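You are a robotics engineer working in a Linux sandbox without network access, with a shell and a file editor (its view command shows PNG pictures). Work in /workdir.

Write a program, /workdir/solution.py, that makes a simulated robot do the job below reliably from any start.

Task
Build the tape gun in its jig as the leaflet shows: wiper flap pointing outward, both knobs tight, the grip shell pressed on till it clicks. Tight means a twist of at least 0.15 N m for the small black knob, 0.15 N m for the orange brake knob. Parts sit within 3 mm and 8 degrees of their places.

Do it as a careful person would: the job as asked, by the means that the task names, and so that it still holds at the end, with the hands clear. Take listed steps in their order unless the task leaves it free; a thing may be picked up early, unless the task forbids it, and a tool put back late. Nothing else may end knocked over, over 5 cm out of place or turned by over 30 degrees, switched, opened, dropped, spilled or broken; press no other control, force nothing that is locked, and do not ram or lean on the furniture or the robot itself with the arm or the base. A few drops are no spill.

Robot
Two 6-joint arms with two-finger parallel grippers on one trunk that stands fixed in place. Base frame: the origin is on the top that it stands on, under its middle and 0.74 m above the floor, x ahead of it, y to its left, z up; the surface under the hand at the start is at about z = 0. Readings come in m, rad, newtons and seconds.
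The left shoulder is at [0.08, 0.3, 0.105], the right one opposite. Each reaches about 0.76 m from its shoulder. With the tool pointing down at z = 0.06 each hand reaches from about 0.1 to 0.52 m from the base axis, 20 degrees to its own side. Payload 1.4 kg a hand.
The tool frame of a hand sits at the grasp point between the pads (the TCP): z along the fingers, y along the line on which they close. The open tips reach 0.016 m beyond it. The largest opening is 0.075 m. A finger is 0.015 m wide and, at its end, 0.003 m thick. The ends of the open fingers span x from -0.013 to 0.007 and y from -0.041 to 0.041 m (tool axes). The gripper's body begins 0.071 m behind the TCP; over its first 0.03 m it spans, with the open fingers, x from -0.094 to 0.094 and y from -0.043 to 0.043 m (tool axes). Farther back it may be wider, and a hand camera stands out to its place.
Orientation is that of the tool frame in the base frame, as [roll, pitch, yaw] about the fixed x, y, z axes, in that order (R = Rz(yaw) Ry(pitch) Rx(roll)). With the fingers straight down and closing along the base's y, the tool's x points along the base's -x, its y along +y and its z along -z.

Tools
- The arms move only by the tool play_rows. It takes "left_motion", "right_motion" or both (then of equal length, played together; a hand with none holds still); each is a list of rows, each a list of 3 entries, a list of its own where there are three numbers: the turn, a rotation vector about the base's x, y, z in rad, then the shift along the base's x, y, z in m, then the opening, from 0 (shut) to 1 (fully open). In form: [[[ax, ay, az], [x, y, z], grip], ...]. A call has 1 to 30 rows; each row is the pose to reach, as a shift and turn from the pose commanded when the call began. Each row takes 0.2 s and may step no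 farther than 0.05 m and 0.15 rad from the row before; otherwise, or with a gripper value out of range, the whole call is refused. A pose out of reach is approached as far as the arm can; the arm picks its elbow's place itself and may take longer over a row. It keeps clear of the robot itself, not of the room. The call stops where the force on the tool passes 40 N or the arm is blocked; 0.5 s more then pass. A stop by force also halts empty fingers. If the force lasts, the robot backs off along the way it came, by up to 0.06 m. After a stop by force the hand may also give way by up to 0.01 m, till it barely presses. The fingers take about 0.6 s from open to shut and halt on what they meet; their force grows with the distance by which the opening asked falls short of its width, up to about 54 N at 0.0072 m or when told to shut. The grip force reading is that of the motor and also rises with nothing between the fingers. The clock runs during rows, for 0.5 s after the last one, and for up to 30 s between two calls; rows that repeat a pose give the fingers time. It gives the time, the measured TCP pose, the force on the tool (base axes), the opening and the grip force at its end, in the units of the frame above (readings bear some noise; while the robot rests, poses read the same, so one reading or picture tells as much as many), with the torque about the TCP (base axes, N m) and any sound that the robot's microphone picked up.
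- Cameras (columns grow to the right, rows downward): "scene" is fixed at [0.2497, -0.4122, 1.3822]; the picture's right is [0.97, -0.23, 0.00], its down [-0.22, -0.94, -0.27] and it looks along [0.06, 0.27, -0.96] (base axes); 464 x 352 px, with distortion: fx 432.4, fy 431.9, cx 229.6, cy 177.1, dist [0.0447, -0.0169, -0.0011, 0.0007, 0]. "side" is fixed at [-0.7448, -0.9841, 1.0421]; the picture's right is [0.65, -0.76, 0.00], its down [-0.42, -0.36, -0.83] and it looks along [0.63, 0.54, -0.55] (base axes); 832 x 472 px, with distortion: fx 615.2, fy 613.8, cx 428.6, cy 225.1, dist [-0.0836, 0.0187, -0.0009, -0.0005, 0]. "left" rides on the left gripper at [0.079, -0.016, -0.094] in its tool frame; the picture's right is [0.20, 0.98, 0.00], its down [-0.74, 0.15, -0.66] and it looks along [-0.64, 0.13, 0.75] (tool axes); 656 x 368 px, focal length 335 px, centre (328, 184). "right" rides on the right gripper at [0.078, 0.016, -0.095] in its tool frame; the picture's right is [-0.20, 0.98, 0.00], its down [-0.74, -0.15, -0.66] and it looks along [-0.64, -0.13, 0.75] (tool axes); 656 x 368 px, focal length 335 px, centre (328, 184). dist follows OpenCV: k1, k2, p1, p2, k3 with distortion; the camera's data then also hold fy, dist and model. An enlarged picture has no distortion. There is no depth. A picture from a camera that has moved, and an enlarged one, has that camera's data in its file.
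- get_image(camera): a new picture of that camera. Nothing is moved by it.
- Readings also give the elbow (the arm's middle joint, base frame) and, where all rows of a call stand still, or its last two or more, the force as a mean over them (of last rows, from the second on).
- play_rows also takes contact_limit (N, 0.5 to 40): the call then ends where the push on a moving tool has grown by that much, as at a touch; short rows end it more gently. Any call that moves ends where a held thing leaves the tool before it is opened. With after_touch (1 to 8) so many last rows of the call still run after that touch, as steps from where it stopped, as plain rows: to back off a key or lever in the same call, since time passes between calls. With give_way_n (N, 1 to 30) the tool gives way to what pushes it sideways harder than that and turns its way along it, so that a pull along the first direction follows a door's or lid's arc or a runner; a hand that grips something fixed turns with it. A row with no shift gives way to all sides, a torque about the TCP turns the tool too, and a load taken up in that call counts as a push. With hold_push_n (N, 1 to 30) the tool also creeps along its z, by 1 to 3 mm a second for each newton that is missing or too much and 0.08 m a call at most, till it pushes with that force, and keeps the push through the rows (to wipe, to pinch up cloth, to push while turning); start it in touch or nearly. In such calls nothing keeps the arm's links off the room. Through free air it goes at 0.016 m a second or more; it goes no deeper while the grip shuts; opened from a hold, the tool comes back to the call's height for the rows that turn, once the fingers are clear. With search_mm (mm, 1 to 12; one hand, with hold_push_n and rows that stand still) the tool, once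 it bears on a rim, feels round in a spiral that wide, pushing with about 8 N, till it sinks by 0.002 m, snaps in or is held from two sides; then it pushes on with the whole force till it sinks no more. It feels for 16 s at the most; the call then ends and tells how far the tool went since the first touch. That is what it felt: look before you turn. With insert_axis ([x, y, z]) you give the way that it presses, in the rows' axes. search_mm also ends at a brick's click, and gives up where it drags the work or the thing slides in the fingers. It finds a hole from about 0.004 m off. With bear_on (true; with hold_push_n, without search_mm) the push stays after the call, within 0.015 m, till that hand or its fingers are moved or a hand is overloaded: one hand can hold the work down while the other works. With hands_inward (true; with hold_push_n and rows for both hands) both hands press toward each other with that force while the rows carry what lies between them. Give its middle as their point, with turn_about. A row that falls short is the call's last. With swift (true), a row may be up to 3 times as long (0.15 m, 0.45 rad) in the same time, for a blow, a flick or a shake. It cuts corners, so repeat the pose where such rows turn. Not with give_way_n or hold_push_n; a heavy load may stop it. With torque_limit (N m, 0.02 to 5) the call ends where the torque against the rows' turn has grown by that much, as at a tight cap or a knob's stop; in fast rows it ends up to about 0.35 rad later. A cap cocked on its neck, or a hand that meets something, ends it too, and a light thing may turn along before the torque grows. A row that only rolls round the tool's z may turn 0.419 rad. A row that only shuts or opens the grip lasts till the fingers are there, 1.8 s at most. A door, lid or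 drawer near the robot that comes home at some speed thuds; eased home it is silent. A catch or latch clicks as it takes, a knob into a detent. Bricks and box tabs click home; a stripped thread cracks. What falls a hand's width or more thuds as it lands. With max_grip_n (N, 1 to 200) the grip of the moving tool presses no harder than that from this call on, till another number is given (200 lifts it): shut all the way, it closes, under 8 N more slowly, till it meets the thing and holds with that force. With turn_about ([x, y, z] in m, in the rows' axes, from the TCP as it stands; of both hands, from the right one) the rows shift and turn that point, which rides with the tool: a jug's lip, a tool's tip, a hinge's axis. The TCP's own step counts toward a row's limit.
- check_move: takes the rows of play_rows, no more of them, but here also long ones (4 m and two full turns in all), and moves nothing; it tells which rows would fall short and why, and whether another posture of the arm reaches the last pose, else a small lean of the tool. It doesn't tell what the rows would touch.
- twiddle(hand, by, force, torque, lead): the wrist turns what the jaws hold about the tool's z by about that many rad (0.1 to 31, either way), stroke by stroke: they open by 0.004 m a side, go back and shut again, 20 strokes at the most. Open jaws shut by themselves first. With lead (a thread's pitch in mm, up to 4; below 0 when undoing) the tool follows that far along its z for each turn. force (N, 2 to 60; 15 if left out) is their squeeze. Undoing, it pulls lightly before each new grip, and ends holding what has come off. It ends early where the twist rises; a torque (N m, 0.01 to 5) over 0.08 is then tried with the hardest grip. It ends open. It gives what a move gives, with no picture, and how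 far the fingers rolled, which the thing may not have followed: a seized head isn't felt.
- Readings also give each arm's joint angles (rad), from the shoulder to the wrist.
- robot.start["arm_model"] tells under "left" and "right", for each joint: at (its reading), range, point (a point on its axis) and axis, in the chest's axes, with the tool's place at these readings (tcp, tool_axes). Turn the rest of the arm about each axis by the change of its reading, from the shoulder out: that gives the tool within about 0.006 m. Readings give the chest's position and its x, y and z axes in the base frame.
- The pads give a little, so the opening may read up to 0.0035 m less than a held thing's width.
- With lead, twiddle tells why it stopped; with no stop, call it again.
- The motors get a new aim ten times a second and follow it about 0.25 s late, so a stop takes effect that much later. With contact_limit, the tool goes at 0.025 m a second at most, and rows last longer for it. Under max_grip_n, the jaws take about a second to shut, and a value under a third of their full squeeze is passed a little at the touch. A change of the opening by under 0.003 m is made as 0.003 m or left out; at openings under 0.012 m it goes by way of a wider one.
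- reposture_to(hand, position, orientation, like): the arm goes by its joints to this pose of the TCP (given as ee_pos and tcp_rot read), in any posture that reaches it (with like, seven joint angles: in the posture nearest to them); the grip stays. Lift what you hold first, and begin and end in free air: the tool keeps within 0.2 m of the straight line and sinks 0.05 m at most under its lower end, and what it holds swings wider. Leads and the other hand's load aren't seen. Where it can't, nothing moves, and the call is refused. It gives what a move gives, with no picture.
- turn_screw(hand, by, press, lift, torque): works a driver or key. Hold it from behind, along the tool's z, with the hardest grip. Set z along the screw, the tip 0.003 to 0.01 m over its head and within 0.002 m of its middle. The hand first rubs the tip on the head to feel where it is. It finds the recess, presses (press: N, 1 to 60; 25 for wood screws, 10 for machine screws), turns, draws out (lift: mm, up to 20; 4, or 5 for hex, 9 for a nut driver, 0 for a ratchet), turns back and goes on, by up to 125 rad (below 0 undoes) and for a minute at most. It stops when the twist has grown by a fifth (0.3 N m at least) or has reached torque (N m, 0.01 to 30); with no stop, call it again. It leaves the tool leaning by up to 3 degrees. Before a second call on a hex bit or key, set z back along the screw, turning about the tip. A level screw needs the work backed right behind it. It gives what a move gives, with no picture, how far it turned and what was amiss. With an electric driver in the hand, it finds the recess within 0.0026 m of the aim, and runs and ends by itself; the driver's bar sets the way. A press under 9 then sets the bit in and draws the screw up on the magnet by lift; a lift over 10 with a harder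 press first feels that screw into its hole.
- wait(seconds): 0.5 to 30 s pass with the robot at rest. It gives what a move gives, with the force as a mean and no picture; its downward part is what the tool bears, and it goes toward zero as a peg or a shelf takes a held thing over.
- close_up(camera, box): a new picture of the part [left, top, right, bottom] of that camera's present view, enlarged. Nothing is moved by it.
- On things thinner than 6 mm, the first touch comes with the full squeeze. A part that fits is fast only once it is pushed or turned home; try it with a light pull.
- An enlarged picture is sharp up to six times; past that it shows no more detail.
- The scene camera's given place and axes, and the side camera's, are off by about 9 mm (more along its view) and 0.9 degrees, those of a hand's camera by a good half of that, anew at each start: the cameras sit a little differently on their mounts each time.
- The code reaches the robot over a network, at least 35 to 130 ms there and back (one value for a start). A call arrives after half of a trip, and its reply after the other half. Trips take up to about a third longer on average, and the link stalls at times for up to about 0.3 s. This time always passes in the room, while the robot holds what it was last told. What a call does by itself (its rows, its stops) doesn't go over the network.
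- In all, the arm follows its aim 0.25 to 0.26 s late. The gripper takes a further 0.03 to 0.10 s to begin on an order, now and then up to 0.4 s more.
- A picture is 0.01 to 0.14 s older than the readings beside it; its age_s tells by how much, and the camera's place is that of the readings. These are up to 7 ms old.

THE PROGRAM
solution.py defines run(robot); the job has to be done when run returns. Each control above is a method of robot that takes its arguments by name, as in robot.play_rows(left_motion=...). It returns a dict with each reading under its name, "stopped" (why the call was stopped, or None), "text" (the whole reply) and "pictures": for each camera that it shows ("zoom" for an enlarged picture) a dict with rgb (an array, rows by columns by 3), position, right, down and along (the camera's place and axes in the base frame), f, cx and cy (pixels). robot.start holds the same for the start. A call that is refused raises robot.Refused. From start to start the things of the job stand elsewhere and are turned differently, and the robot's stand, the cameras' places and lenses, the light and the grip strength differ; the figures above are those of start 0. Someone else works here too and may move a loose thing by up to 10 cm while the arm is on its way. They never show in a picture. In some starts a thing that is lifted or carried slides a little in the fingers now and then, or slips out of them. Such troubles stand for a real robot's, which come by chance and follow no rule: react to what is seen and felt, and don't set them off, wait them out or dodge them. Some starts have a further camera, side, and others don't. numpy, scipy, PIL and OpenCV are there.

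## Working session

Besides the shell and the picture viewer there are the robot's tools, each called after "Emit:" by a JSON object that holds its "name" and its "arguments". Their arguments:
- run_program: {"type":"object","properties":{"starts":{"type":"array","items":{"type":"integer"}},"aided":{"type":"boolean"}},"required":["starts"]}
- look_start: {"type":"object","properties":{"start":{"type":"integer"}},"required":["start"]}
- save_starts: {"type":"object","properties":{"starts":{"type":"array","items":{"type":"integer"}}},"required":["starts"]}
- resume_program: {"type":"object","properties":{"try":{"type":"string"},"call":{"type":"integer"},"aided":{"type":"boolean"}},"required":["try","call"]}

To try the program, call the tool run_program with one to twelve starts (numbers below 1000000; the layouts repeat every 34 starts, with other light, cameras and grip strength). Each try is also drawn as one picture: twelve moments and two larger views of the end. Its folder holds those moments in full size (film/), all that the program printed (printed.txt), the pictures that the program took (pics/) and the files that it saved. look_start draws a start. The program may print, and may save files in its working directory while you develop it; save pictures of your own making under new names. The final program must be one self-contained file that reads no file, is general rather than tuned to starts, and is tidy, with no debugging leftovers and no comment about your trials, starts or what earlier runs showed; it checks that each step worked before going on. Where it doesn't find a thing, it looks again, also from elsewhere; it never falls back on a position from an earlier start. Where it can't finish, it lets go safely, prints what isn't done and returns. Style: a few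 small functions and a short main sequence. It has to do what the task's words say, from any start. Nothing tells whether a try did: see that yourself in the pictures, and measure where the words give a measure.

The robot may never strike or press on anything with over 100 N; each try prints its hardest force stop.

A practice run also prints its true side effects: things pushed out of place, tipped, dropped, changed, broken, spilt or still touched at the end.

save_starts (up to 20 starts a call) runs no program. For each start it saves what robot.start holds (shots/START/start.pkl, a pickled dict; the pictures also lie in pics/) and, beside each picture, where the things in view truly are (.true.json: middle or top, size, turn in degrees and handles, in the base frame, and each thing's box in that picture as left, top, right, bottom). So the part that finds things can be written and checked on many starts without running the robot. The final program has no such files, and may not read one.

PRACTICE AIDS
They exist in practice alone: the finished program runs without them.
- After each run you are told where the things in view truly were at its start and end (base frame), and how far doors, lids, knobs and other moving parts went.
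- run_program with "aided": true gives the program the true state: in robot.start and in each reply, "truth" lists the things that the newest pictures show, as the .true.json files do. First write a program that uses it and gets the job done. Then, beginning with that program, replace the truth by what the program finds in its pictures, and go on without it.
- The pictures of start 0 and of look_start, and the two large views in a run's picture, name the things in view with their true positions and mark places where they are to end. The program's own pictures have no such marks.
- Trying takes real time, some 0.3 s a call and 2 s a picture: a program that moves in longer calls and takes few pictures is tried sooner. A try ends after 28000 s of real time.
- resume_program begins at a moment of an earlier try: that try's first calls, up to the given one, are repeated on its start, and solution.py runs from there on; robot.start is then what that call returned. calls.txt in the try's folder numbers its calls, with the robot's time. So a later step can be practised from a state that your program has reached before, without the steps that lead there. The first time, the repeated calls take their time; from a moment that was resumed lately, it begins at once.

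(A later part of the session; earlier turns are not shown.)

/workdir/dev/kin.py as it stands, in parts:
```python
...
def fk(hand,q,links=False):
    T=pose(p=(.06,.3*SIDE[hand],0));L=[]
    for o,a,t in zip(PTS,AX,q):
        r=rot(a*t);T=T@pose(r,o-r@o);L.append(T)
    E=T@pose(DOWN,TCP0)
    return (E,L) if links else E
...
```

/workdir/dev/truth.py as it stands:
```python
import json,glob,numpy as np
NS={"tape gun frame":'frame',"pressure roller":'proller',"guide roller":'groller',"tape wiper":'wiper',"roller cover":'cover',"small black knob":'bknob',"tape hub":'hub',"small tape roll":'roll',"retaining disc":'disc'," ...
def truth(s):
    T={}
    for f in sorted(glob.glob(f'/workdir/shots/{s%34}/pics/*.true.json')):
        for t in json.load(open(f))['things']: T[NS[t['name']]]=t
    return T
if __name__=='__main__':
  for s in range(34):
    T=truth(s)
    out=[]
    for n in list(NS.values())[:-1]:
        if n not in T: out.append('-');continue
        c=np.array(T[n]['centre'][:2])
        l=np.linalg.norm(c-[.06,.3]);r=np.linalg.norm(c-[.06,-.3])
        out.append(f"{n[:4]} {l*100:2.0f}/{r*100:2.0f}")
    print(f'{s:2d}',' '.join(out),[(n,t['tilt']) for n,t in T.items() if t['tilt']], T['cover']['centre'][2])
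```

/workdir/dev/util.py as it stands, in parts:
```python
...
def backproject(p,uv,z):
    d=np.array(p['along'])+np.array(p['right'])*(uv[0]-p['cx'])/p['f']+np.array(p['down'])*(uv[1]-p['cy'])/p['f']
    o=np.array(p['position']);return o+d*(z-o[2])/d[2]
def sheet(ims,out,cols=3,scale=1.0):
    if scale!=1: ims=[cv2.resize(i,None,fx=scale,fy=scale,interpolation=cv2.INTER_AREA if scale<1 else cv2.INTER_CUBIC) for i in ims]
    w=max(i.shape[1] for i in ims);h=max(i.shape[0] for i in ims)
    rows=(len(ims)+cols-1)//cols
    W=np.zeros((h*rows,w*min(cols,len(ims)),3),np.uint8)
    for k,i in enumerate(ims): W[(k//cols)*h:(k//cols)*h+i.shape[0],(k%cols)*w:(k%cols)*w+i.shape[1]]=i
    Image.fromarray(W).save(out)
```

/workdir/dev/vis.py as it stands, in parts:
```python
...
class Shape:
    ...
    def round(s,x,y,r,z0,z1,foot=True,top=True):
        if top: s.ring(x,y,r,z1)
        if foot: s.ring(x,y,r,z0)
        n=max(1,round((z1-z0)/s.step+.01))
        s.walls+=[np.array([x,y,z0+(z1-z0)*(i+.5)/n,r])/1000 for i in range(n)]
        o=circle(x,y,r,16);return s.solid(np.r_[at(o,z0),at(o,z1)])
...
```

View /workdir/view/b.png

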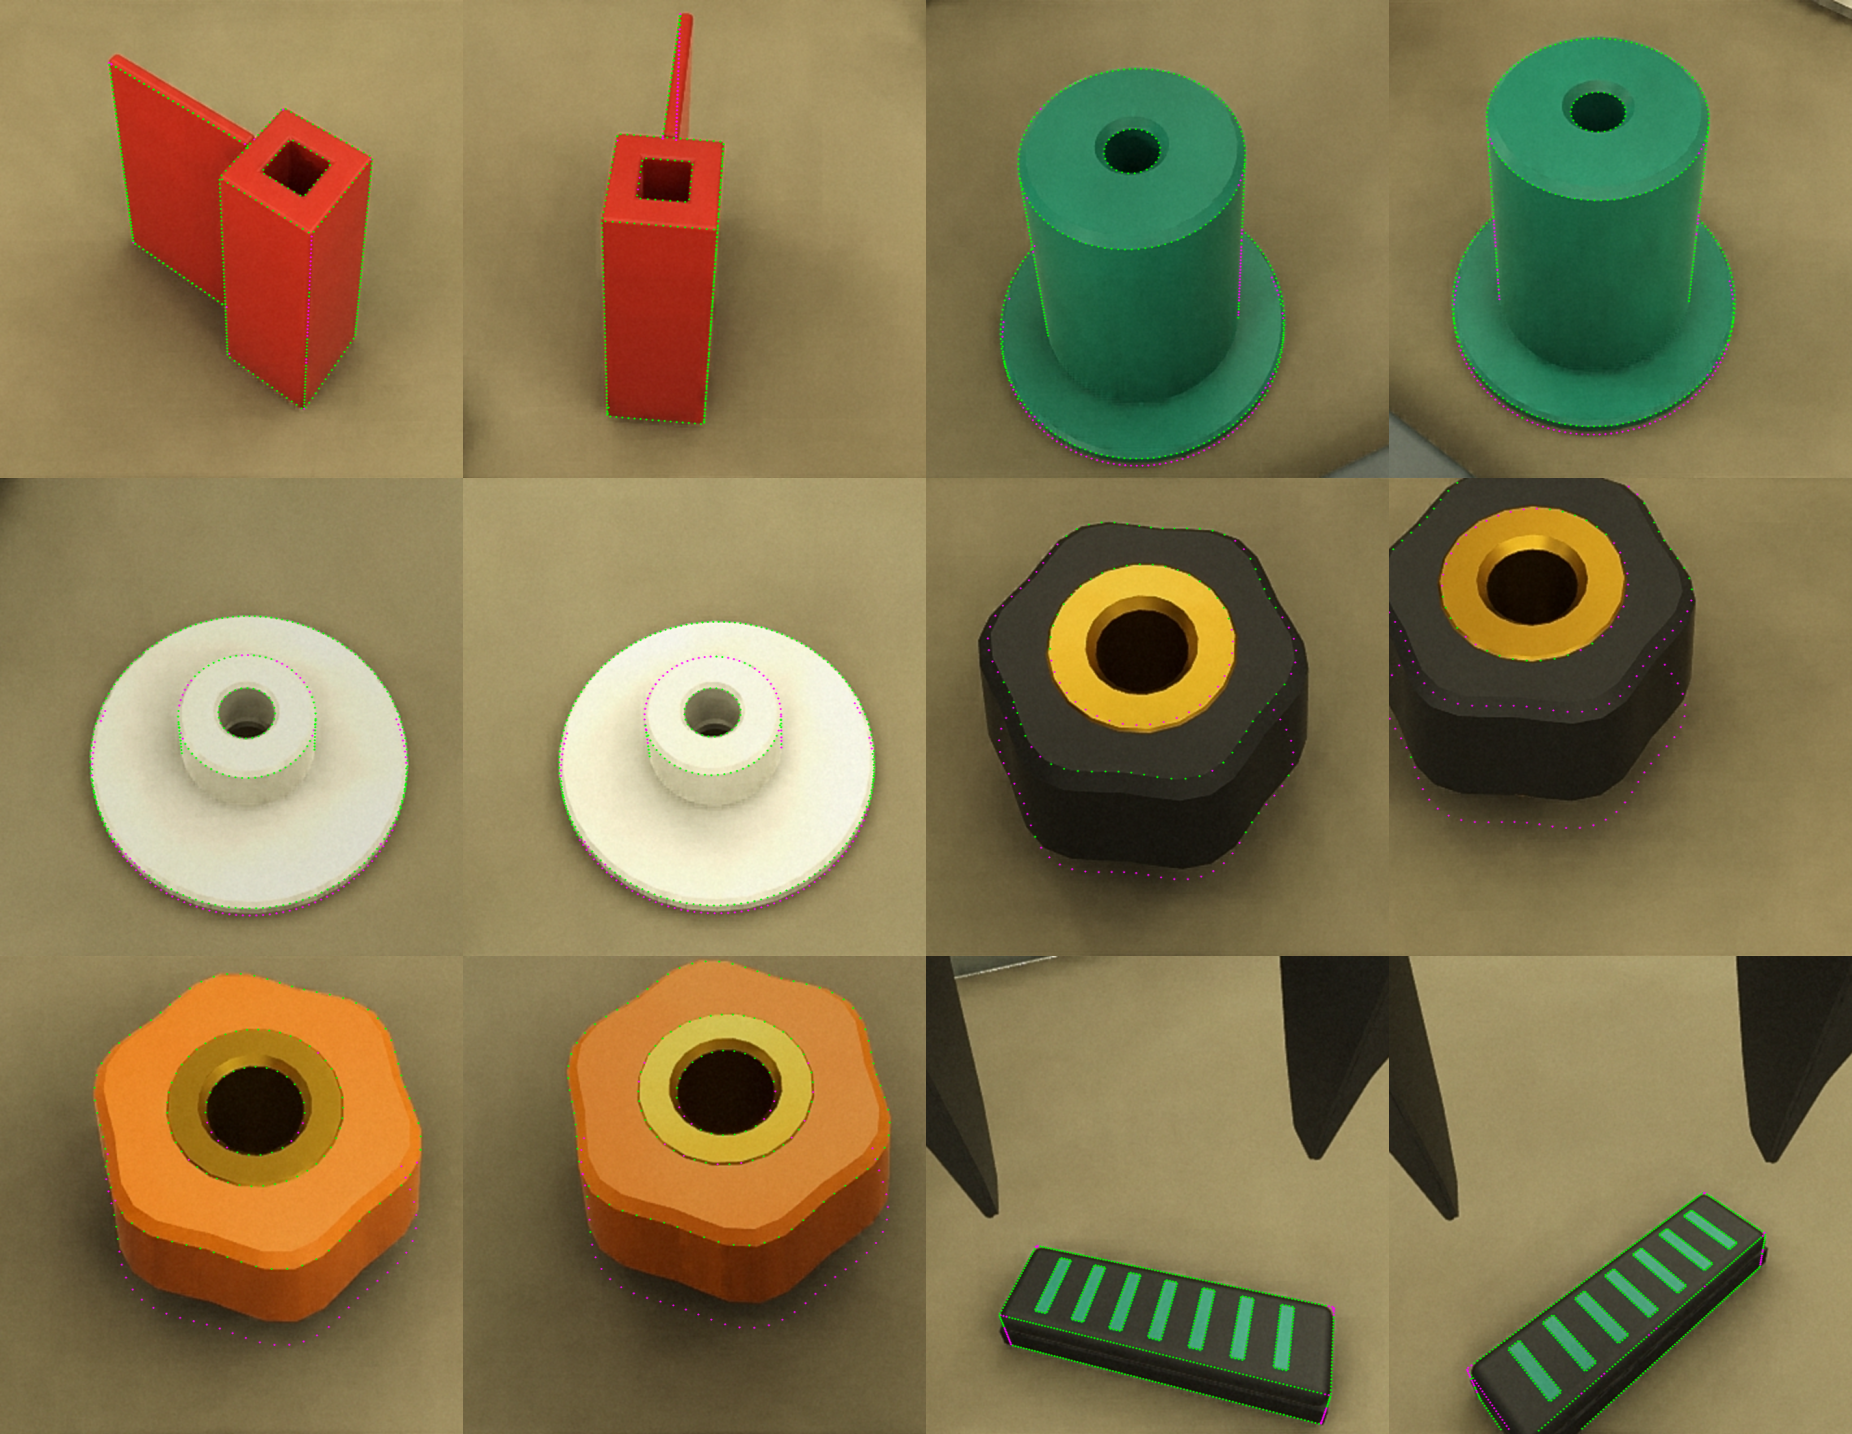

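```bash
mkdir -p /workdir/src /workdir/ck; cd /workdir/src
cat > a_geometry.py <<'E'
"""Builds the tape gun in its jig.

The scene camera finds the things. Each arm calibrates itself on the jig with its hand camera, and
each part is measured on the table and again in the fingers before it goes on its post.
Poses are 4 x 4 matrices in a world that is tied to the jig, with the table at z = 0.
"""
from collections import namedtuple

import cv2
import numpy as np
from scipy.spatial import ConvexHull
from scipy.spatial.transform import Rotation


class Trouble(Exception):
    """A step went wrong and may be tried anew."""


# ---------------------------------------------------------------- geometry

def rot(vector):
    return cv2.Rodrigues(np.array(vector, float))[0]


def rotvec(R):
    v = np.array([R[2, 1] - R[1, 2], R[0, 2] - R[2, 0], R[1, 0] - R[0, 1]]) / 2
    sin, cos = np.linalg.norm(v), (np.trace(R) - 1) / 2
    return v * np.arctan2(sin, cos) / max(sin, 1e-12) if cos > -.9 else Rotation.from_matrix(R).as_rotvec()


def pose(R=np.eye(3), p=(0, 0, 0)):
    T = np.eye(4)
    T[:3, :3], T[:3, 3] = R, p
    return T


def shift(x=0., y=0., z=0.):
    return pose(p=(x, y, z))


def turn(x=0., y=0., z=0.):
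    return pose(rot((x, y, z)))


def inv(T):
    return pose(T[:3, :3].T, -T[:3, :3].T @ T[:3, 3])


def apply(T, points):
    return points @ T[:3, :3].T + T[:3, 3]


def twist(x):
    return pose(rot(x[3:]), x[:3])


def untwist(T):
    return np.concatenate([T[:3, 3], rotvec(T[:3, :3])])


def adjoint(T):
    R = T[:3, :3]
    return np.block([[R, np.cross(T[:3, 3], R.T).T], [np.zeros((3, 3)), R]])


def weights(*sigmas):
    return np.diag(1 / np.array(sigmas) ** 2)


def distance(A, B):
    return np.linalg.norm(A[:3, 3] - B[:3, 3])


def angle(A, B):
    return np.linalg.norm(rotvec(A[:3, :3].T @ B[:3, :3]))


def circle(x, y, r, n=24):
    a = np.arange(n) * 2 * np.pi / n
    return np.c_[x + r * np.cos(a), y + r * np.sin(a)]


def rect(x0, x1, y0, y1):
    return np.array([[x0, y0], [x1, y0], [x1, y1], [x0, y1]], float)


def at(outline, z):
    return np.c_[outline, np.full(len(outline), z)]


# ---------------------------------------------------------------- kinematics

SIDE = {'left': 1, 'right': -1}
DOWN = pose(np.diag([-1., 1, -1]))
PIVOTS = np.array([[0, 0, 0], [.02, 0, .105], [.02, 0, .369], [.265, 0, .429], [.265, 0, .355], [.265, 0, .355]])
AXES = np.array([[0, 0, 1.], [0, 1, 0], [0, 1, 0], [0, 1, 0], [1, 0, 0], [0, 0, 1]])
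LOWEST = np.array([-2.58, -1.535, -1.535, -3.106, -1.535, -2.059])
HIGHEST = np.array([2.58, 2.059, 1.483, -.035, 1.535, 2.059])
MOUNT = {'left': twist([.0778, -.0162, -.0949, -.5996, -.4877, 1.3037]),
         'right': twist([.0779, .016, -.0959, -.5149, -.6324, 1.6898])}


def foot(hand):
    return np.array([.06, .3 * SIDE[hand], 0])


def forward(hand, q):
    R, p = np.eye(3), foot(hand)
    for pivot, axis, a in zip(PIVOTS, AXES, q):
        turned = R @ rot(axis * a)
        R, p = turned, p + (R - turned) @ pivot
    return pose(R @ DOWN[:3, :3], p + R @ (.221, 0, .1888))


def inverse(hand, T):
    """The six joint angles for a tool pose, or None beyond the arm's length."""
    x, z = T[:3, 0], T[:3, 2]
    v = T[:3, 3] - .1662 * z - .044 * x - foot(hand) - (0, 0, .105)
    q1 = np.arctan2(v[1], v[0])
    back = rot((0, 0, -q1))
    v, x, z = back @ v, back @ x, back @ z
    q5, pitch = np.arcsin(min(1, max(-1, z[1]))), np.arctan2(-z[0], -z[2])
    r, h = v[0] - .02 + .074 * np.sin(pitch), v[2] + .074 * np.cos(pitch)
    a, b, d = .264, np.hypot(.245, .06), np.hypot(r, h)
    if not .05 < d < a + b - .006:
        return None
    q2 = np.arctan2(r, h) - np.arccos((a * a + d * d - b * b) / (2 * a * d))
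    q3 = np.pi - np.arccos((a * a + b * b - d * d) / (2 * a * b)) - np.arctan2(.245, .06)
    x = -(rot((0, pitch, 0)) @ rot((q5, 0, 0))).T @ x
    return np.array([q1, q2, q3, pitch - q2 - q3, q5, np.arctan2(x[1], x[0])])


def gravity(q):
    """The torques that the arm's weight puts on its joints."""
    wrist = -1.49 * np.sin(q[1] + q[2] + q[3])
    elbow = wrist + 4.48 * np.cos(q[1] + q[2]) + 1.3 * np.sin(q[1] + q[2])
    return np.array([0, elbow + 7.68 * np.sin(q[1]), elbow, wrist, 0, 0])


def aimed(p, yaw, tilt=0., lean=0.):
    """A tool pose that points down, tilted toward the direction yaw."""
    return pose(p=p) @ turn(z=yaw) @ turn(y=-tilt) @ turn(x=lean) @ DOWN


E
cat > b_shapes.py <<'E'
# ---------------------------------------------------------------- shapes

class Shape:
    """Convex solids, painted patches and the edges by which they are known. Built in mm, used in m."""

    def __init__(self, step=1.):
        self.step = step
        self.points, self.tangents, self.walls = np.zeros((0, 3)), np.zeros((0, 3)), np.zeros((0, 4))
        self.solids, self.planes, self.patches = [], [], []

    def edge(self, points, tangents):
        self.points = np.vstack([self.points, points / 1000])
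        self.tangents = np.vstack([self.tangents, np.broadcast_to(tangents, points.shape)])
        return self

    def line(self, *corners):
        for a, b in zip(np.array(corners, float), np.array(corners[1:], float)):
            length = np.linalg.norm(b - a)
            n = max(1, round(length / self.step))
            self.edge(a + np.outer((np.arange(n) + .5) / n, b - a), (b - a) / length)
        return self

    def loop(self, outline, z):
        return self.line(*at(outline, z), (*outline[0], z))

    def ring(self, x, y, r, z):
        u = circle(0, 0, 1, max(10, round(2 * np.pi * r / self.step)))
        return self.edge(at(u * r + (x, y), z), at(u @ [[0, 1], [-1, 0]], 0))

    def hull(self, corners):
        self.solids.append(np.array(corners, float) / 1000)
        self.planes.append(np.unique(ConvexHull(self.solids[-1]).equations.round(7), axis=0))
        return self

    def block(self, outline, z0, z1):
        return self.hull(np.r_[at(outline, z0), at(outline, z1)])

    def prism(self, outline, z0, z1):
        for x, y in outline:
            self.line((x, y, z0), (x, y, z1))
        return self.loop(outline, z0).loop(outline, z1).block(outline, z0, z1)

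    def cylinder(self, x, y, r, z0, z1, rims=()):
        n = max(1, round((z1 - z0) / self.step))
        self.walls = np.vstack([self.walls, [np.array([x, y, z0 + (z1 - z0) * (i + .5) / n, r]) / 1000 for i in range(n)]])
        for z in rims:
            self.ring(x, y, r, z)
        return self.block(circle(x, y, r, 16), z0, z1)

    def paint(self, outline, z, colour):
        self.patches.append((at(outline, z) / 1000, colour))
        return self

    def join(self, other):
        self.edge(other.points * 1000, other.tangents)
        self.walls = np.vstack([self.walls, other.walls])
        self.solids, self.planes = self.solids + other.solids, self.planes + other.planes
        return self

    def edges(self, eye):
        """Edge points and their directions, with the outlines that round walls show to this eye."""
        v = eye[:2] - self.walls[:, :2]
        toward = np.arctan2(v[:, 1], v[:, 0])
        aside = np.arccos(np.minimum(self.walls[:, 3] / np.maximum(np.linalg.norm(v, axis=1), 1e-9), 1))
        sides = [self.walls[:, :3] + self.walls[:, 3:] * np.c_[np.cos(a), np.sin(a), 0 * a]
                 for a in (toward + aside, toward - aside)]
        return np.vstack([self.points, *sides]), np.vstack([self.tangents, np.tile([0, 0, 1.], (2 * len(v), 1))])

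    def hides(self, points, eye, grow=-.00025):
        hidden = np.zeros(len(points), bool)
        for planes in self.planes:
            near, far = points @ planes[:, :3].T + planes[:, 3] - grow, planes[:, :3] @ eye + planes[:, 3] - grow
            t = near / np.where(near == far, 1e-12, near - far)
            enter = np.where(near > 0, np.where(far > 0, 2, t), 0).max(1)
            hidden |= enter < np.where((near <= 0) & (far > 0), t, 1).min(1)
        return hidden

    def contains(self, points, grow=0.):
        return np.any([(points @ p[:, :3].T + p[:, 3]).max(1) < grow for p in self.planes], axis=0)

    def skin(self, spacing):
        """Points spread over the surface."""
        points = []
        for corners in self.solids:
            for triangle in corners[ConvexHull(corners).simplices]:
                n = int(np.ptp(triangle, axis=0).max() / spacing * 2) + 1
                points.append(np.array([(i, j, n - i - j) for i in range(n + 1) for j in range(n + 1 - i)]) / n @ triangle)
        points = np.vstack(points)
        first = np.unique(np.round(points / spacing), axis=0, return_index=True)[1]
        return np.vstack([points[first], *self.solids])


def finger_shape(opening, sides=(-1, 1)):
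    shape = Shape(1.5)
    sections = [(15, -7.5, 6.2, 2.6), (-14, -27.5, 6.6, 7.1), (-40, -47, 7, 17.5), (-68, -94, 8, 25)]
    outline = [(7, 17.45, -40), (6.5, 7.07, -13.8), (6.17, 2.31, 13.9), (5.16, -.13, 14), (-7, 0, 13.9), (-37, 0, -27)]
    for side in sides:
        shape.line(*[(x, side * (y + opening * 500), z) for x, y, z in outline])
        for pair in zip(sections, sections[1:]):
            shape.hull(np.vstack([at(rect(x0, x1, side * opening * 500, side * (y + opening * 500)), z) for z, x0, x1, y in pair]))
    return shape


def palm_shape(hand):
    y = -16 * SIDE[hand]
    shape = Shape().block(rect(-94, 10, -50, 50), -215, -68).block(rect(62, 104, y - 22, y + 22), -125, -80)
    return shape.hull(np.r_[at(rect(70, 100, y - 10, y + 10), -110), at(rect(-10, 20, -12, 12), -165)])


def base_shape():
    shape = Shape(4.5).loop(rect(-93.4, 95.3, -115.4, 118.6), 11.5).block(rect(-93.4, 95.3, -115.4, 118.6), 0, 11.5)
    shape.step = 3.
    for x, y in (79.3, 62), (5.8, 105.6), (-39.2, 105.7), (.7, 6.6), (-44.2, 6.5), (-79.7, 58.2), (-79.5, 36.2):
        shape.ring(x, y, 4.6, 16.9).block(circle(x, y, 4.6, 12), 11.5, 16.9)
    for x, y in rect(-84.2, 85.6, -106, 110):
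        shape.ring(x, y, 3.2, 12.5)
    return shape


def frame_shape():
    plate = np.array([(74, 84), (74, 39), (56, 12), (-62, 12), (-74, 24), (-74, 90), (-64, 100), (58, 100)])
    shape = Shape(2.).loop(plate, 15).block(plate, 11.5, 15)
    shape.cylinder(41, 66, 3.86, 15, 92, [15]).ring(41, 66, 3, 94)
    shape.cylinder(-26, 80, 5.86, 15, 66.9, [15, 66.9]).cylinder(-26, 80, 2.95, 66.9, 86.5).ring(-26, 80, 2, 88.3)
    shape.prism(rect(-62.8, -57.2, 77.2, 82.8), 15, 66.8)
    for x, y in (-54, 38), (-20, 26):
        shape.cylinder(x, y, 3.7, 15, 66.5, [15, 66.5]).cylinder(x, y, 2.3, 66.5, 74)
    shape.step = 3.
    shape.prism(rect(21.9, 49.8, -98.7, 4.8), 25.6, 39).prism(rect(18.9, 53, 4.8, 16.1), 11.5, 55.1)
    for y in -18, -78:
        shape.cylinder(36, y, 2.85, 39, 44.7, [39, 44.7])
    return shape.block(rect(20, 52, -100, 5), 11.5, 25)


def leaflet_shape():
    shape = Shape(6.).line((0, -210, 0), (0, 210, 0), (134, 210, 265), (134, -210, 265), (0, -210, 0))
    for x in range(0, 134, 8):
        shape.block(rect(x, 195, -210, 210), 0, min(265, 2 * x + 16))
    return shape


def roller_shape(r):
    shape = Shape().cylinder(0, 0, r, .3, 49.7, [.4, 49.6]).ring(0, 0, 4.3, 49.2)
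    return shape.paint(circle(0, 0, 4.3), 50, 'black')


def wiper_shape():
    shape = Shape().prism(rect(-8, 8, -8, 8), 0, 50).prism(rect(-35.9, -8, -1, 1), .5, 49.5)
    return shape.loop(rect(-3.7, 3.7, -3.7, 3.7), 50).loop(rect(-3.7, 3.7, -3.7, 3.7), 0)


def cover_shape():
    shape = Shape().prism(rect(-28, 28, -38, 38), 0, 8)
    for x, y, r in (14, 26, 3.65), (20, -28, 3.06), (-14, -16, 3.06):
        shape.ring(x, y, r, 8).paint(circle(x, y, r), 8, 'black')
    return shape


def hub_shape():
    shape = Shape().cylinder(0, 0, 27, .5, 3.7, [.7, 3.5]).cylinder(0, 0, 18.24, 3.7, 51.3, [51])
    return shape.ring(0, 0, 4.53, 51.1).paint(circle(0, 0, 4.5), 52, 'black')


def roll_shape():
    shape = Shape().cylinder(0, 0, 29, .3, 47.3, [.5, 47.1]).ring(0, 0, 18.86, 47.8).ring(0, 0, 21.2, 47.8)
    return shape.paint(circle(0, 0, 21.2), 48, None)


def disc_shape():
    shape = Shape().cylinder(0, 0, 26, .3, 3, [.7, 2.8]).cylinder(0, 0, 10.93, 3, 12.5, [12.4])
    return shape.ring(0, 0, 4.5, 12.6).paint(circle(0, 0, 4.5), 13, None)


def knob_shape(inner, outer, brass, bore):
    a = np.arange(48) * np.pi / 24
    lobes = circle(0, 0, 1, 48) * ((inner + outer) / 2 + (outer - inner) / 2 * np.cos(6 * a))[:, None]
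    shape = Shape().loop(lobes, 5).loop(lobes, 14.8).block(circle(0, 0, inner, 12), 5, 15).block(circle(0, 0, brass, 12), 0, 5)
    shape.ring(0, 0, brass, 16).ring(0, 0, bore, 15.2)
    return shape.paint(circle(0, 0, brass), 16, 'yellow').paint(circle(0, 0, bore + .4), 16, 'black')


def shell_shape():
    shape = Shape().loop(rect(-13.7, 13.7, -49.2, 49.2), 15).block(rect(-14, 14, -49.5, 49.5), 0, 15.2)
    for y in range(-36, 37, 12):
        shape.loop(rect(-10.1, 10.1, y - 2, y + 2), 16).paint(rect(-10.1, 10.1, y - 2, y + 2), 16, 'green')
    return shape


BASE, FRAME, LEAFLET = base_shape(), frame_shape(), leaflet_shape()
JIG = Shape().join(BASE).join(FRAME)
FINGER = finger_shape(0, [1]).skin(.0045)
PALM = {hand: palm_shape(hand).skin(.011) for hand in SIDE}


def hand_points(hand, opening):
    finger = FINGER + (0, opening / 2, 0)
    return np.vstack([finger, finger * (1, -1, 1), PALM[hand]])


E
cat > c_vision.py <<'E'
# ---------------------------------------------------------------- measuring by edges

class Photo:
    def __init__(self, picture):
        self.rgb, self.f = picture['rgb'], picture['f']
        self.centre = np.array([picture['cx'], picture['cy']]) - .5
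        self.size = np.array(self.rgb.shape[1::-1])
        u, _, v = np.linalg.svd(np.array([picture['right'], picture['down'], picture['along']]).T)
        self.T = pose(u @ v, picture['position'])
        self.zoom = 1.
        smooth = cv2.GaussianBlur((self.rgb / np.float32(255)) ** .75 * 255, (0, 0), .7)
        gx, gy = (cv2.Scharr(smooth, cv2.CV_32F, *d) / 32 for d in ((1, 0), (0, 1)))
        self.slopes = np.dstack([(gx * gx - gy * gy).mean(2), (2 * gx * gy).mean(2)])

    def project(self, points):
        return points[..., :2] / np.maximum(points[..., 2:], 1e-3) * self.f + self.centre

    def outline(self, shape, T, covers=()):
        """The edge points in view of a shape at T in the camera: in the shape, in the picture, and their normals."""
        eye = inv(T)[:3, 3]
        points, tangents = shape.edges(eye)
        seen = apply(T, points)
        uv = self.project(seen)
        ok = (seen[:, 2] > .02) & (uv > 2).all(1) & (uv < self.size - 3).all(1)
        ok[ok] = ~shape.hides(points[ok], eye)
        for cover, place, grow in covers:
            ok[ok] = ~cover.hides(apply(inv(place), seen[ok]), inv(place)[:3, 3], grow)
        along = self.project(seen[ok] + 1e-4 * tangents[ok] @ T[:3, :3].T) - uv[ok]
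        return points[ok], uv[ok], along[:, ::-1] * (1, -1) / np.maximum(np.linalg.norm(along, axis=1, keepdims=True), 1e-9)

    def nearest_edges(self, uv, normals, reach):
        """How far along each normal the picture has an edge, and how sure that is."""
        steps = np.arange(-np.ceil(reach) - 1, np.ceil(reach) + 1.1, .5)
        g = cv2.remap(self.slopes, np.float32(uv[:, None] + steps[:, None] * normals[:, None]), None, cv2.INTER_LINEAR)
        nx, ny = normals[:, :1], normals[:, 1:]
        g = np.sqrt(np.maximum(0, g[..., 0] * (nx * nx - ny * ny) + g[..., 1] * 2 * nx * ny))
        before, middle, after, steps = g[:, :-4], g[:, 2:-2], g[:, 4:], steps[2:-2]
        sure = ((middle >= g[:, 1:-3]) & (middle > g[:, 3:-1])) * middle ** 2 / (middle ** 2 + 16)
        best = np.arange(len(uv)), (sure * np.sqrt(middle) * np.exp(-1.5 * (steps / reach) ** 2)).argmax(1)
        a, b, c = before[best], middle[best], after[best]
        return steps[best[1]] + np.clip((a - c) / np.minimum(2 * (a - 2 * b + c), -1e-6), -.6, .6), sure[best]

    def jacobian(self, T, points, normals):
        seen = apply(T, points)
        g = np.c_[normals, -(normals * seen[:, :2]).sum(1) / seen[:, 2]] * self.f / seen[:, 2:] @ T[:3, :3]
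        return np.c_[g, np.cross(points, g)]

    def slide(self, shape, T, span, covers=()):
        """Slides the outline over the picture by up to span pixels; gives the best score and pose."""
        _, uv, normals = self.outline(shape, T, covers)
        if len(uv) < 8:
            return 0., T
        bins = np.round(np.arctan2(normals[:, 1], normals[:, 0]) / np.pi * 8).astype(int) % 8
        width = 2 * span + 1
        total = np.zeros((width, width), np.float32)
        for b in np.unique(bins):
            edges = np.maximum(0, self.slopes @ np.float32([np.cos(b * np.pi / 4), np.sin(b * np.pi / 4)]))
            edges = np.pad(cv2.GaussianBlur(edges / (edges + 60), (0, 0), 1.5), span, constant_values=.15)
            for u, v in uv[bins == b].round().astype(int):
                total += edges[v:v + width, u:u + width]
        best = np.array(np.unravel_index(total.argmax(), total.shape))[::-1] - span
        old, new = (np.r_[uv.mean(0) + d - self.centre, self.f] for d in (0, best))
        return total.max() / len(uv), pose(rot(np.cross(old, new) / np.linalg.norm(old) / np.linalg.norm(new))) @ T


Fit = namedtuple('Fit', 'T information share count')


def fit(photos, shape, T, trust, reaches, covers=(), prior=None):
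    """Moves the shape's pose T in the camera till its edges lie on those of the photos."""
    prior = T if prior is None else prior
    for reach in reaches:
        rows = []
        for photo in photos:
            points, uv, normals = photo.outline(shape, T, covers)
            if len(uv):
                k = photo.zoom ** .5
                offsets, sure = photo.nearest_edges(uv, normals, reach * k)
                rows.append((photo.jacobian(T, points, normals) / k, offsets / k, sure))
        if not rows:
            return Fit(T, np.zeros((6, 6)), 0., 0)
        J, offsets, sure = (np.concatenate(column) for column in zip(*rows))
        pull, step = trust @ untwist(inv(T) @ prior), np.zeros(6)
        for k in .6, .45, .3, .3:
            w = sure / (1 + ((offsets - J @ step) / (k * reach)) ** 2) ** 2 / max(1, reach / 2) ** 2
            information = J.T * w @ J
            step = np.linalg.solve(information + trust, J.T * w @ offsets + pull)
        T = T @ twist(step)
    return Fit(T, information, float(np.mean(sure * (abs(offsets - J @ step) < 1))), len(offsets))


WIDE, NARROW = (10, 8, 6, 5, 4, 3, 3, 2, 2), (4, 3, 2, 2)


E
cat > d_arm.py <<'E'
# ---------------------------------------------------------------- arms

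JAWS = .075
SAG = np.array([0, .001, .005, .005, 0, 0])
# Camera mount, joint zeros, place of the foot and sag of three joints: how far each may be off.
SPREAD = np.array([.005] * 3 + [.008] * 3 + [.05] * 6 + [.02, .02, .008, .02, .02, .03] + [.001, .002, .002])
PLAY = np.diag([.0005] * 3 + [.002] * 3) ** 2
SHAKE = np.array([1, 1, -1, 1, -1, 1.])


class Arm:
    """One arm, with a model of its errors that it learns from its views of the jig."""

    def __init__(self, robot, hand):
        self.robot, self.hand = robot, hand
        self.errors, self.views, self.bias = np.zeros(len(SPREAD)), [], np.eye(4)
        self.seen_mount, self.mount_weight = MOUNT[hand], np.zeros((6, 6))
        self.grip, self.load = 1., None
        self.read(robot.start)
        self.aim = self.q

    def read(self, reply):
        q, side = reply[self.hand + '_joint angles'], SIDE[self.hand]
        self.q = np.array([-side * q[0], q[1], q[3] - np.pi / 2, q[4] - np.pi / 2, side * (q[5] - np.pi / 2), side * q[6]])
        self.opening, self.force = reply[self.hand + '_opening'], np.array(reply[self.hand + '_force'])
        return reply

    def bend(self, q, errors):
        return errors[6:12] + (SAG + np.concatenate([[0], errors[18:], [0, 0]])) * gravity(q)

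    def model(self, q, errors):
        return twist(errors[12:18]) @ forward(self.hand, q + self.bend(q, errors))

    def tool(self, q=None):
        """Where the tool truly is at these readings."""
        return self.bias @ self.model(self.q if q is None else q, self.errors)

    def joints(self, T):
        """The readings at which the tool truly is at T, or None."""
        q = inverse(self.hand, inv(self.bias @ twist(self.errors[12:18])) @ T)
        return None if q is None else q - self.bend(q - self.errors[6:12], self.errors)

    def slack(self, T):
        """How far the joints stay from their limits at T; below zero out of reach."""
        q = self.joints(T)
        return -1. if q is None else min((q - LOWEST).min(), (HIGHEST - q).min())

    def mount(self):
        return MOUNT[self.hand] @ twist(self.errors[:6])

    def camera(self):
        return self.tool() @ self.mount()

    def fingers(self, grow=.0015):
        return finger_shape(self.opening + (.002 if self.load else 0)), inv(self.mount()), grow

    def photo(self):
        photo = Photo(self.robot.get_image(camera=self.hand)['pictures'][self.hand])
        q = inverse(self.hand, photo.T @ inv(MOUNT[self.hand]))
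        self.q = self.q if q is None else q
        return photo

    def close_up(self, photo, points):
        """An enlarged photo of these points of the camera's frame."""
        uv = np.clip(photo.project(points), 0, photo.size - 1)
        half = min(.5, max(1 / 12, ((np.ptp(uv, axis=0) + 24) / photo.size).max() / 2)) * photo.size
        middle = np.clip((uv.min(0) + uv.max(0)) / 2, half, photo.size - half)
        box = np.r_[middle - half, middle + half].round().astype(int).tolist()
        enlarged = Photo(self.robot.close_up(camera=self.hand, box=box)['pictures']['zoom'])
        enlarged.zoom = enlarged.f / photo.f
        return enlarged

    def misfit(self, errors, q, camera):
        mount = MOUNT[self.hand] @ twist(errors[:6])
        return untwist(inv(self.model(q, errors)) @ camera @ inv(mount))

    def learn(self, camera, doubt):
        """Takes in the true pose of the camera at the present readings; doubt is its covariance in the tool's frame."""
        self.views.append((self.q, camera, np.linalg.cholesky(np.linalg.inv(doubt + PLAY)).T))
        self.views = self.views[:12] + self.views[12:][-24:]

        def residuals(errors):
            mount = untwist(self.seen_mount @ inv(MOUNT[self.hand] @ twist(errors[:6])))
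            return np.concatenate([errors / SPREAD, self.mount_weight @ mount] +
                                  [weight @ self.misfit(errors, q, seen) for q, seen, weight in self.views])

        for _ in range(3 if len(self.views) < 6 else 1):
            r = residuals(self.errors)
            J = np.array([residuals(self.errors + step) - r for step in np.eye(len(SPREAD)) * 1e-6]).T / 1e-6
            self.errors = self.errors - np.linalg.lstsq(J, r, rcond=None)[0]
        rest = PLAY @ np.linalg.solve(doubt + PLAY, self.misfit(self.errors, self.q, camera))
        T = self.model(self.q, self.errors)
        self.bias = shift(*T[:3, :3] @ rest[:3])

    def play(self, path, opening=None, **options):
        """Runs through a list of joint angles, a row for each; gives the last reply."""
        self.grip = self.grip if opening is None else float(np.clip(opening / JAWS, 0, 1))
        for first in range(0, len(path), 30):
            start, rows = forward(self.hand, self.aim), []
            for self.aim in path[first:first + 30]:
                T = forward(self.hand, self.aim)
                rows.append([rotvec(T[:3, :3] @ start[:3, :3].T).tolist(), (T[:3, 3] - start[:3, 3]).tolist(), self.grip])
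            reply = self.read(self.robot.play_rows(**{self.hand + '_motion': rows}, **options))
            if reply['stopped']:
                note('   stopped:', reply['stopped'])  #DEV
                self.aim = self.q
                break
        return reply

    def steps(self, a, b, pace=.03):
        """Joint angles from a to b, starting and ending gently."""
        poses = [forward(self.hand, a + (b - a) * t) for t in np.linspace(0, 1, 9)]
        n = int(8 * 1.3 * max(max(distance(A, B) / pace, angle(A, B) / .13) for A, B in zip(poses, poses[1:]))) + 1
        t = np.arange(1, n + 1) / n
        return list(a + np.outer(t - .25 * np.sin(2 * np.pi * t) / (2 * np.pi), b - a))

    def straight(self, T, pace=.01):
        """Joint angles along a straight line of the tool from the present aim to T."""
        start = self.tool(self.aim)
        x = untwist(inv(start) @ T)
        n = int(max(np.linalg.norm(x[:3]) / pace, np.linalg.norm(x[3:]) / .1)) + 1
        path = [self.joints(start @ twist(x * (i + 1) / n)) for i in range(n)]
        if any(q is None for q in path):
            raise Trouble('a move is out of reach')
        return path

    def move(self, T, pace=.01, opening=None, **options):
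        return self.play(self.straight(T, pace), opening, **options)

    def settle(self, T, size=.02, rows=24):
        """Goes to T with a fading shake, which keeps the joints' friction from holding the tool off its aim."""
        path = self.straight(T)
        path += [path[-1] + SHAKE * size * (1 - k / (rows - 1)) * (-1) ** k for k in range(rows)]
        reply = self.play(path)
        self.aim = self.q
        return reply

    def jaws(self, opening, **options):
        return self.play([self.aim] * 3, opening, **options)


E
cat > e_parts.py <<'E'
# ---------------------------------------------------------------- parts and room

Grasp = namedtuple('Grasp', 'T width cost')


def grasps(point, width, depth, tilts, yaws=(0,), cost=0.):
    """Tool poses in a part's frame that hold point (mm) so deep beyond the TCP, tilted about the closing line."""
    return [Grasp(aimed(np.array(point) / 1000, np.radians(yaw), np.radians(tilt)) @ shift(z=-depth / 1000),
                  width / 1000, cost + abs(tilt - 5) / 30) for yaw in yaws for tilt in tilts]


class Part:
    def __init__(self, name, shape, colour, seat, top, turns, holds):
        """seat: its place on the frame; top: height of what it is slipped over (mm); turns: its like poses about z."""
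        self.name, self.shape, self.colour, self.holds = name, shape, colour, holds
        self.seat, self.rise = shift(*np.array(seat) / 1000), (top - seat[2]) / 1000
        self.round = turns > 6
        self.turns = [turn(z=2 * np.pi * k / turns) for k in range(turns)]
        self.skin = shape.skin(.005)
        self.T, self.seated = None, False


def tape_gun_parts():
    tilts = range(-20, 51, 10)
    return [
        Part('pressure roller', roller_shape(15), 'black', (-54, 38, 15), 76, 36, grasps((0, 0, 36), 30, 3, tilts)),
        Part('guide roller', roller_shape(7.5), 'yellow', (-20, 26, 15), 76, 36, grasps((0, 0, 36), 15, 3, tilts)),
        Part('wiper', wiper_shape(), 'red', (-60, 80, 15), 68, 1, grasps((0, 0, 36), 16, 3, tilts, (0, 180))),
        Part('cover', cover_shape(), 'green', (-40, 54, 67), 89, 1, grasps((0, 0, 5), 56, 12, tilts, (90, -90))),
        Part('black knob', knob_shape(10.3, 11.5, 6.3, 3.2), 'black', (-26, 80, 75), 89, 6, grasps((0, 0, 10), 22, 9, tilts, (30, 0))),
        Part('hub', hub_shape(), 'green', (41, 66, 15), 94, 36, grasps((0, 0, 39), 36.5, 4, tilts)),
        Part('tape roll', roll_shape(), 'orange', (41, 66, 19), 94, 36, grasps((0, 0, 35), 58, 4, tilts)),
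        Part('retaining disc', disc_shape(), 'white', (41, 66, 67), 94, 36, grasps((0, 0, 9), 22, 11, tilts)),
        Part('orange knob', knob_shape(13.2, 14.5, 7.5, 4.25), 'orange', (41, 66, 80), 94, 6, grasps((0, 0, 10), 28, 9, tilts, (30, 0))),
        Part('grip shell', shell_shape(), 'black', (36, -48, 40), 46, 2, grasps((0, 0, 9), 29, 9, tilts, (90,))),
    ]


REST = Shape().block(rect(-95, 125, 188, 260), 0, 12)
ROBOT = Shape().block(circle(0, 0, 50), 0, 900)
for side in SIDE.values():
    ROBOT.block(circle(60, 300 * side, 55), 0, 170).block(rect(20, 100, 300 * side - 105, 300 * side + 105), 0, 12)


class Relief:
    """A height map of all that stands on the table."""
    CELL, CORNER, MARGINS = .0015, np.array([-.45, -.9]), (.0015, .004, .008, .015)

    def __init__(self, things):
        heights = np.zeros((1200, 1000), np.float32)
        solids = [apply(T, corners) for shape, T in things for corners in shape.solids]
        for corners in sorted(solids, key=lambda c: c[:, 2].max()):
            outline = cv2.convexHull(np.int32((corners[:, :2] - self.CORNER) / self.CELL * 16))
            cv2.fillConvexPoly(heights, outline, float(corners[:, 2].max()), shift=4)
        self.maps = []
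        for margin in self.MARGINS:
            disc = cv2.getStructuringElement(cv2.MORPH_ELLIPSE, (2 * int(margin / self.CELL - .4) + 1,) * 2)
            grown = cv2.dilate(heights, disc)
            self.maps.append(np.where(grown > 0, grown + margin, 0))

    def room(self, points):
        """How many of the growing margins these points keep; 0 where they would touch something."""
        u, v = np.clip((points[:, :2] - self.CORNER) / self.CELL + .5, 0, (999, 1199)).astype(int).T
        for level, heights in enumerate(self.maps):
            if (points[:, 2] < heights[v, u]).any():
                return level
        return len(self.maps)


E
cd ..; cat > dev/lib.py <<'E'
import sys,glob;sys.path.insert(0,'/workdir/dev')
from util import *
from truth import truth,NS
def note(*a): print(*a)
def keep(*a,**k): pass
for _f in sorted(glob.glob('/workdir/src/[a-y]_*.py')): exec(compile(open(_f).read(),_f,'exec'))
exec(open('/workdir/dev/drawing.py').read())
E
cat > dev/drawing.py <<'E'
def draw(photo,shape,T,covers=(),img=None,k=2):
    img=cv2.resize(photo.rgb,None,fx=k,fy=k,interpolation=cv2.INTER_CUBIC) if img is None else img
    P,uv,n=photo.outline(shape,T,covers)
    if len(uv):
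        z=photo.zoom**.5;d,w=photo.nearest_edges(uv,n,2*z)
        for p,a,b in zip(uv,d,w):
            cv2.circle(img,tuple((((p+.5)*k-.5)*16).round().astype(int).tolist()),14,(0,255,0) if b>.4 and abs(a)<z else (255,0,255),-1,cv2.LINE_AA,4)
    return img
TN=dict(zip(['pressure roller','guide roller','wiper','cover','black knob','hub','tape roll','retaining disc','orange knob','grip shell'],
 ["pressure roller","guide roller","tape wiper","roller cover","small black knob","tape hub","small tape roll","retaining disc","orange brake knob","grip shell"]))
def true_pose(t):
    T=pose(p=t['centre'])@turn(z=np.radians(t['yaw']))
    if 'leaflet' in t['name']: return T@turn(z=np.pi/2)@shift(-.0965,0,-.1325)
    if 'frame' in t['name']: return T@shift(z=-t['centre'][2])
    if t['tilt']>45: T=T@turn(x=np.pi/2)
    return T@shift(.014 if 'wiper' in t['name'] else 0,0,-t['size'][2]/2)
E
cat > dev/t.py <<'E'
import time;t=time.time()
exec(open('/workdir/dev/lib.py').read())
print(time.time()-t,len(FINGER),len(PALM['left']));P=tape_gun_parts();print(time.time()-t,[len(p.skin) for p in P])
q=np.array([.3,.2,.1,-.5,.2,.7]);print(inverse('left',forward('left',q))-q)
import kin;print(abs(kin.fk('left',q)-forward('left',q)).max())
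ims=[]
for s in (0,1,3,5,7,10,11,13,14,16,20,23):
    r=pickle.load(open(f'shots/{s}/start.pkl','rb'));p=r['pictures']['scene'];ph=Photo(p);T=truth(s)
    J=true_pose(T['frame']);C=inv(ph.T)
    g=np.stack(np.meshgrid(np.arange(-200,200),np.arange(-150,350)),-1)/1000
    W=apply(C@J,np.dstack([g,np.full(g.shape[:2],.012)]))
    sc,TJ=ph.slide(JIG,C@J,12)
    W=apply(TJ,np.dstack([g,np.full(g.shape[:2],.012)]))
    im=cv2.remap(ph.rgb,np.float32(ph.project(W)),None,cv2.INTER_CUBIC)
    cv2.rectangle(im,(200-95,150+188),(200+125,150+260),(255,0,0),1);ims.append(im[::-1][60:300].copy())
sheet(ims,'view/a.png',4)
E
python3 dev/t.py
```

```text
0.5152215957641602 775 928
0.5941109657287598 [338, 166, 265, 506, 115, 599, 534, 297, 135, 406]
[-0. -0.  0. -0. -0.  0.]
2.220446049250313e-16
```

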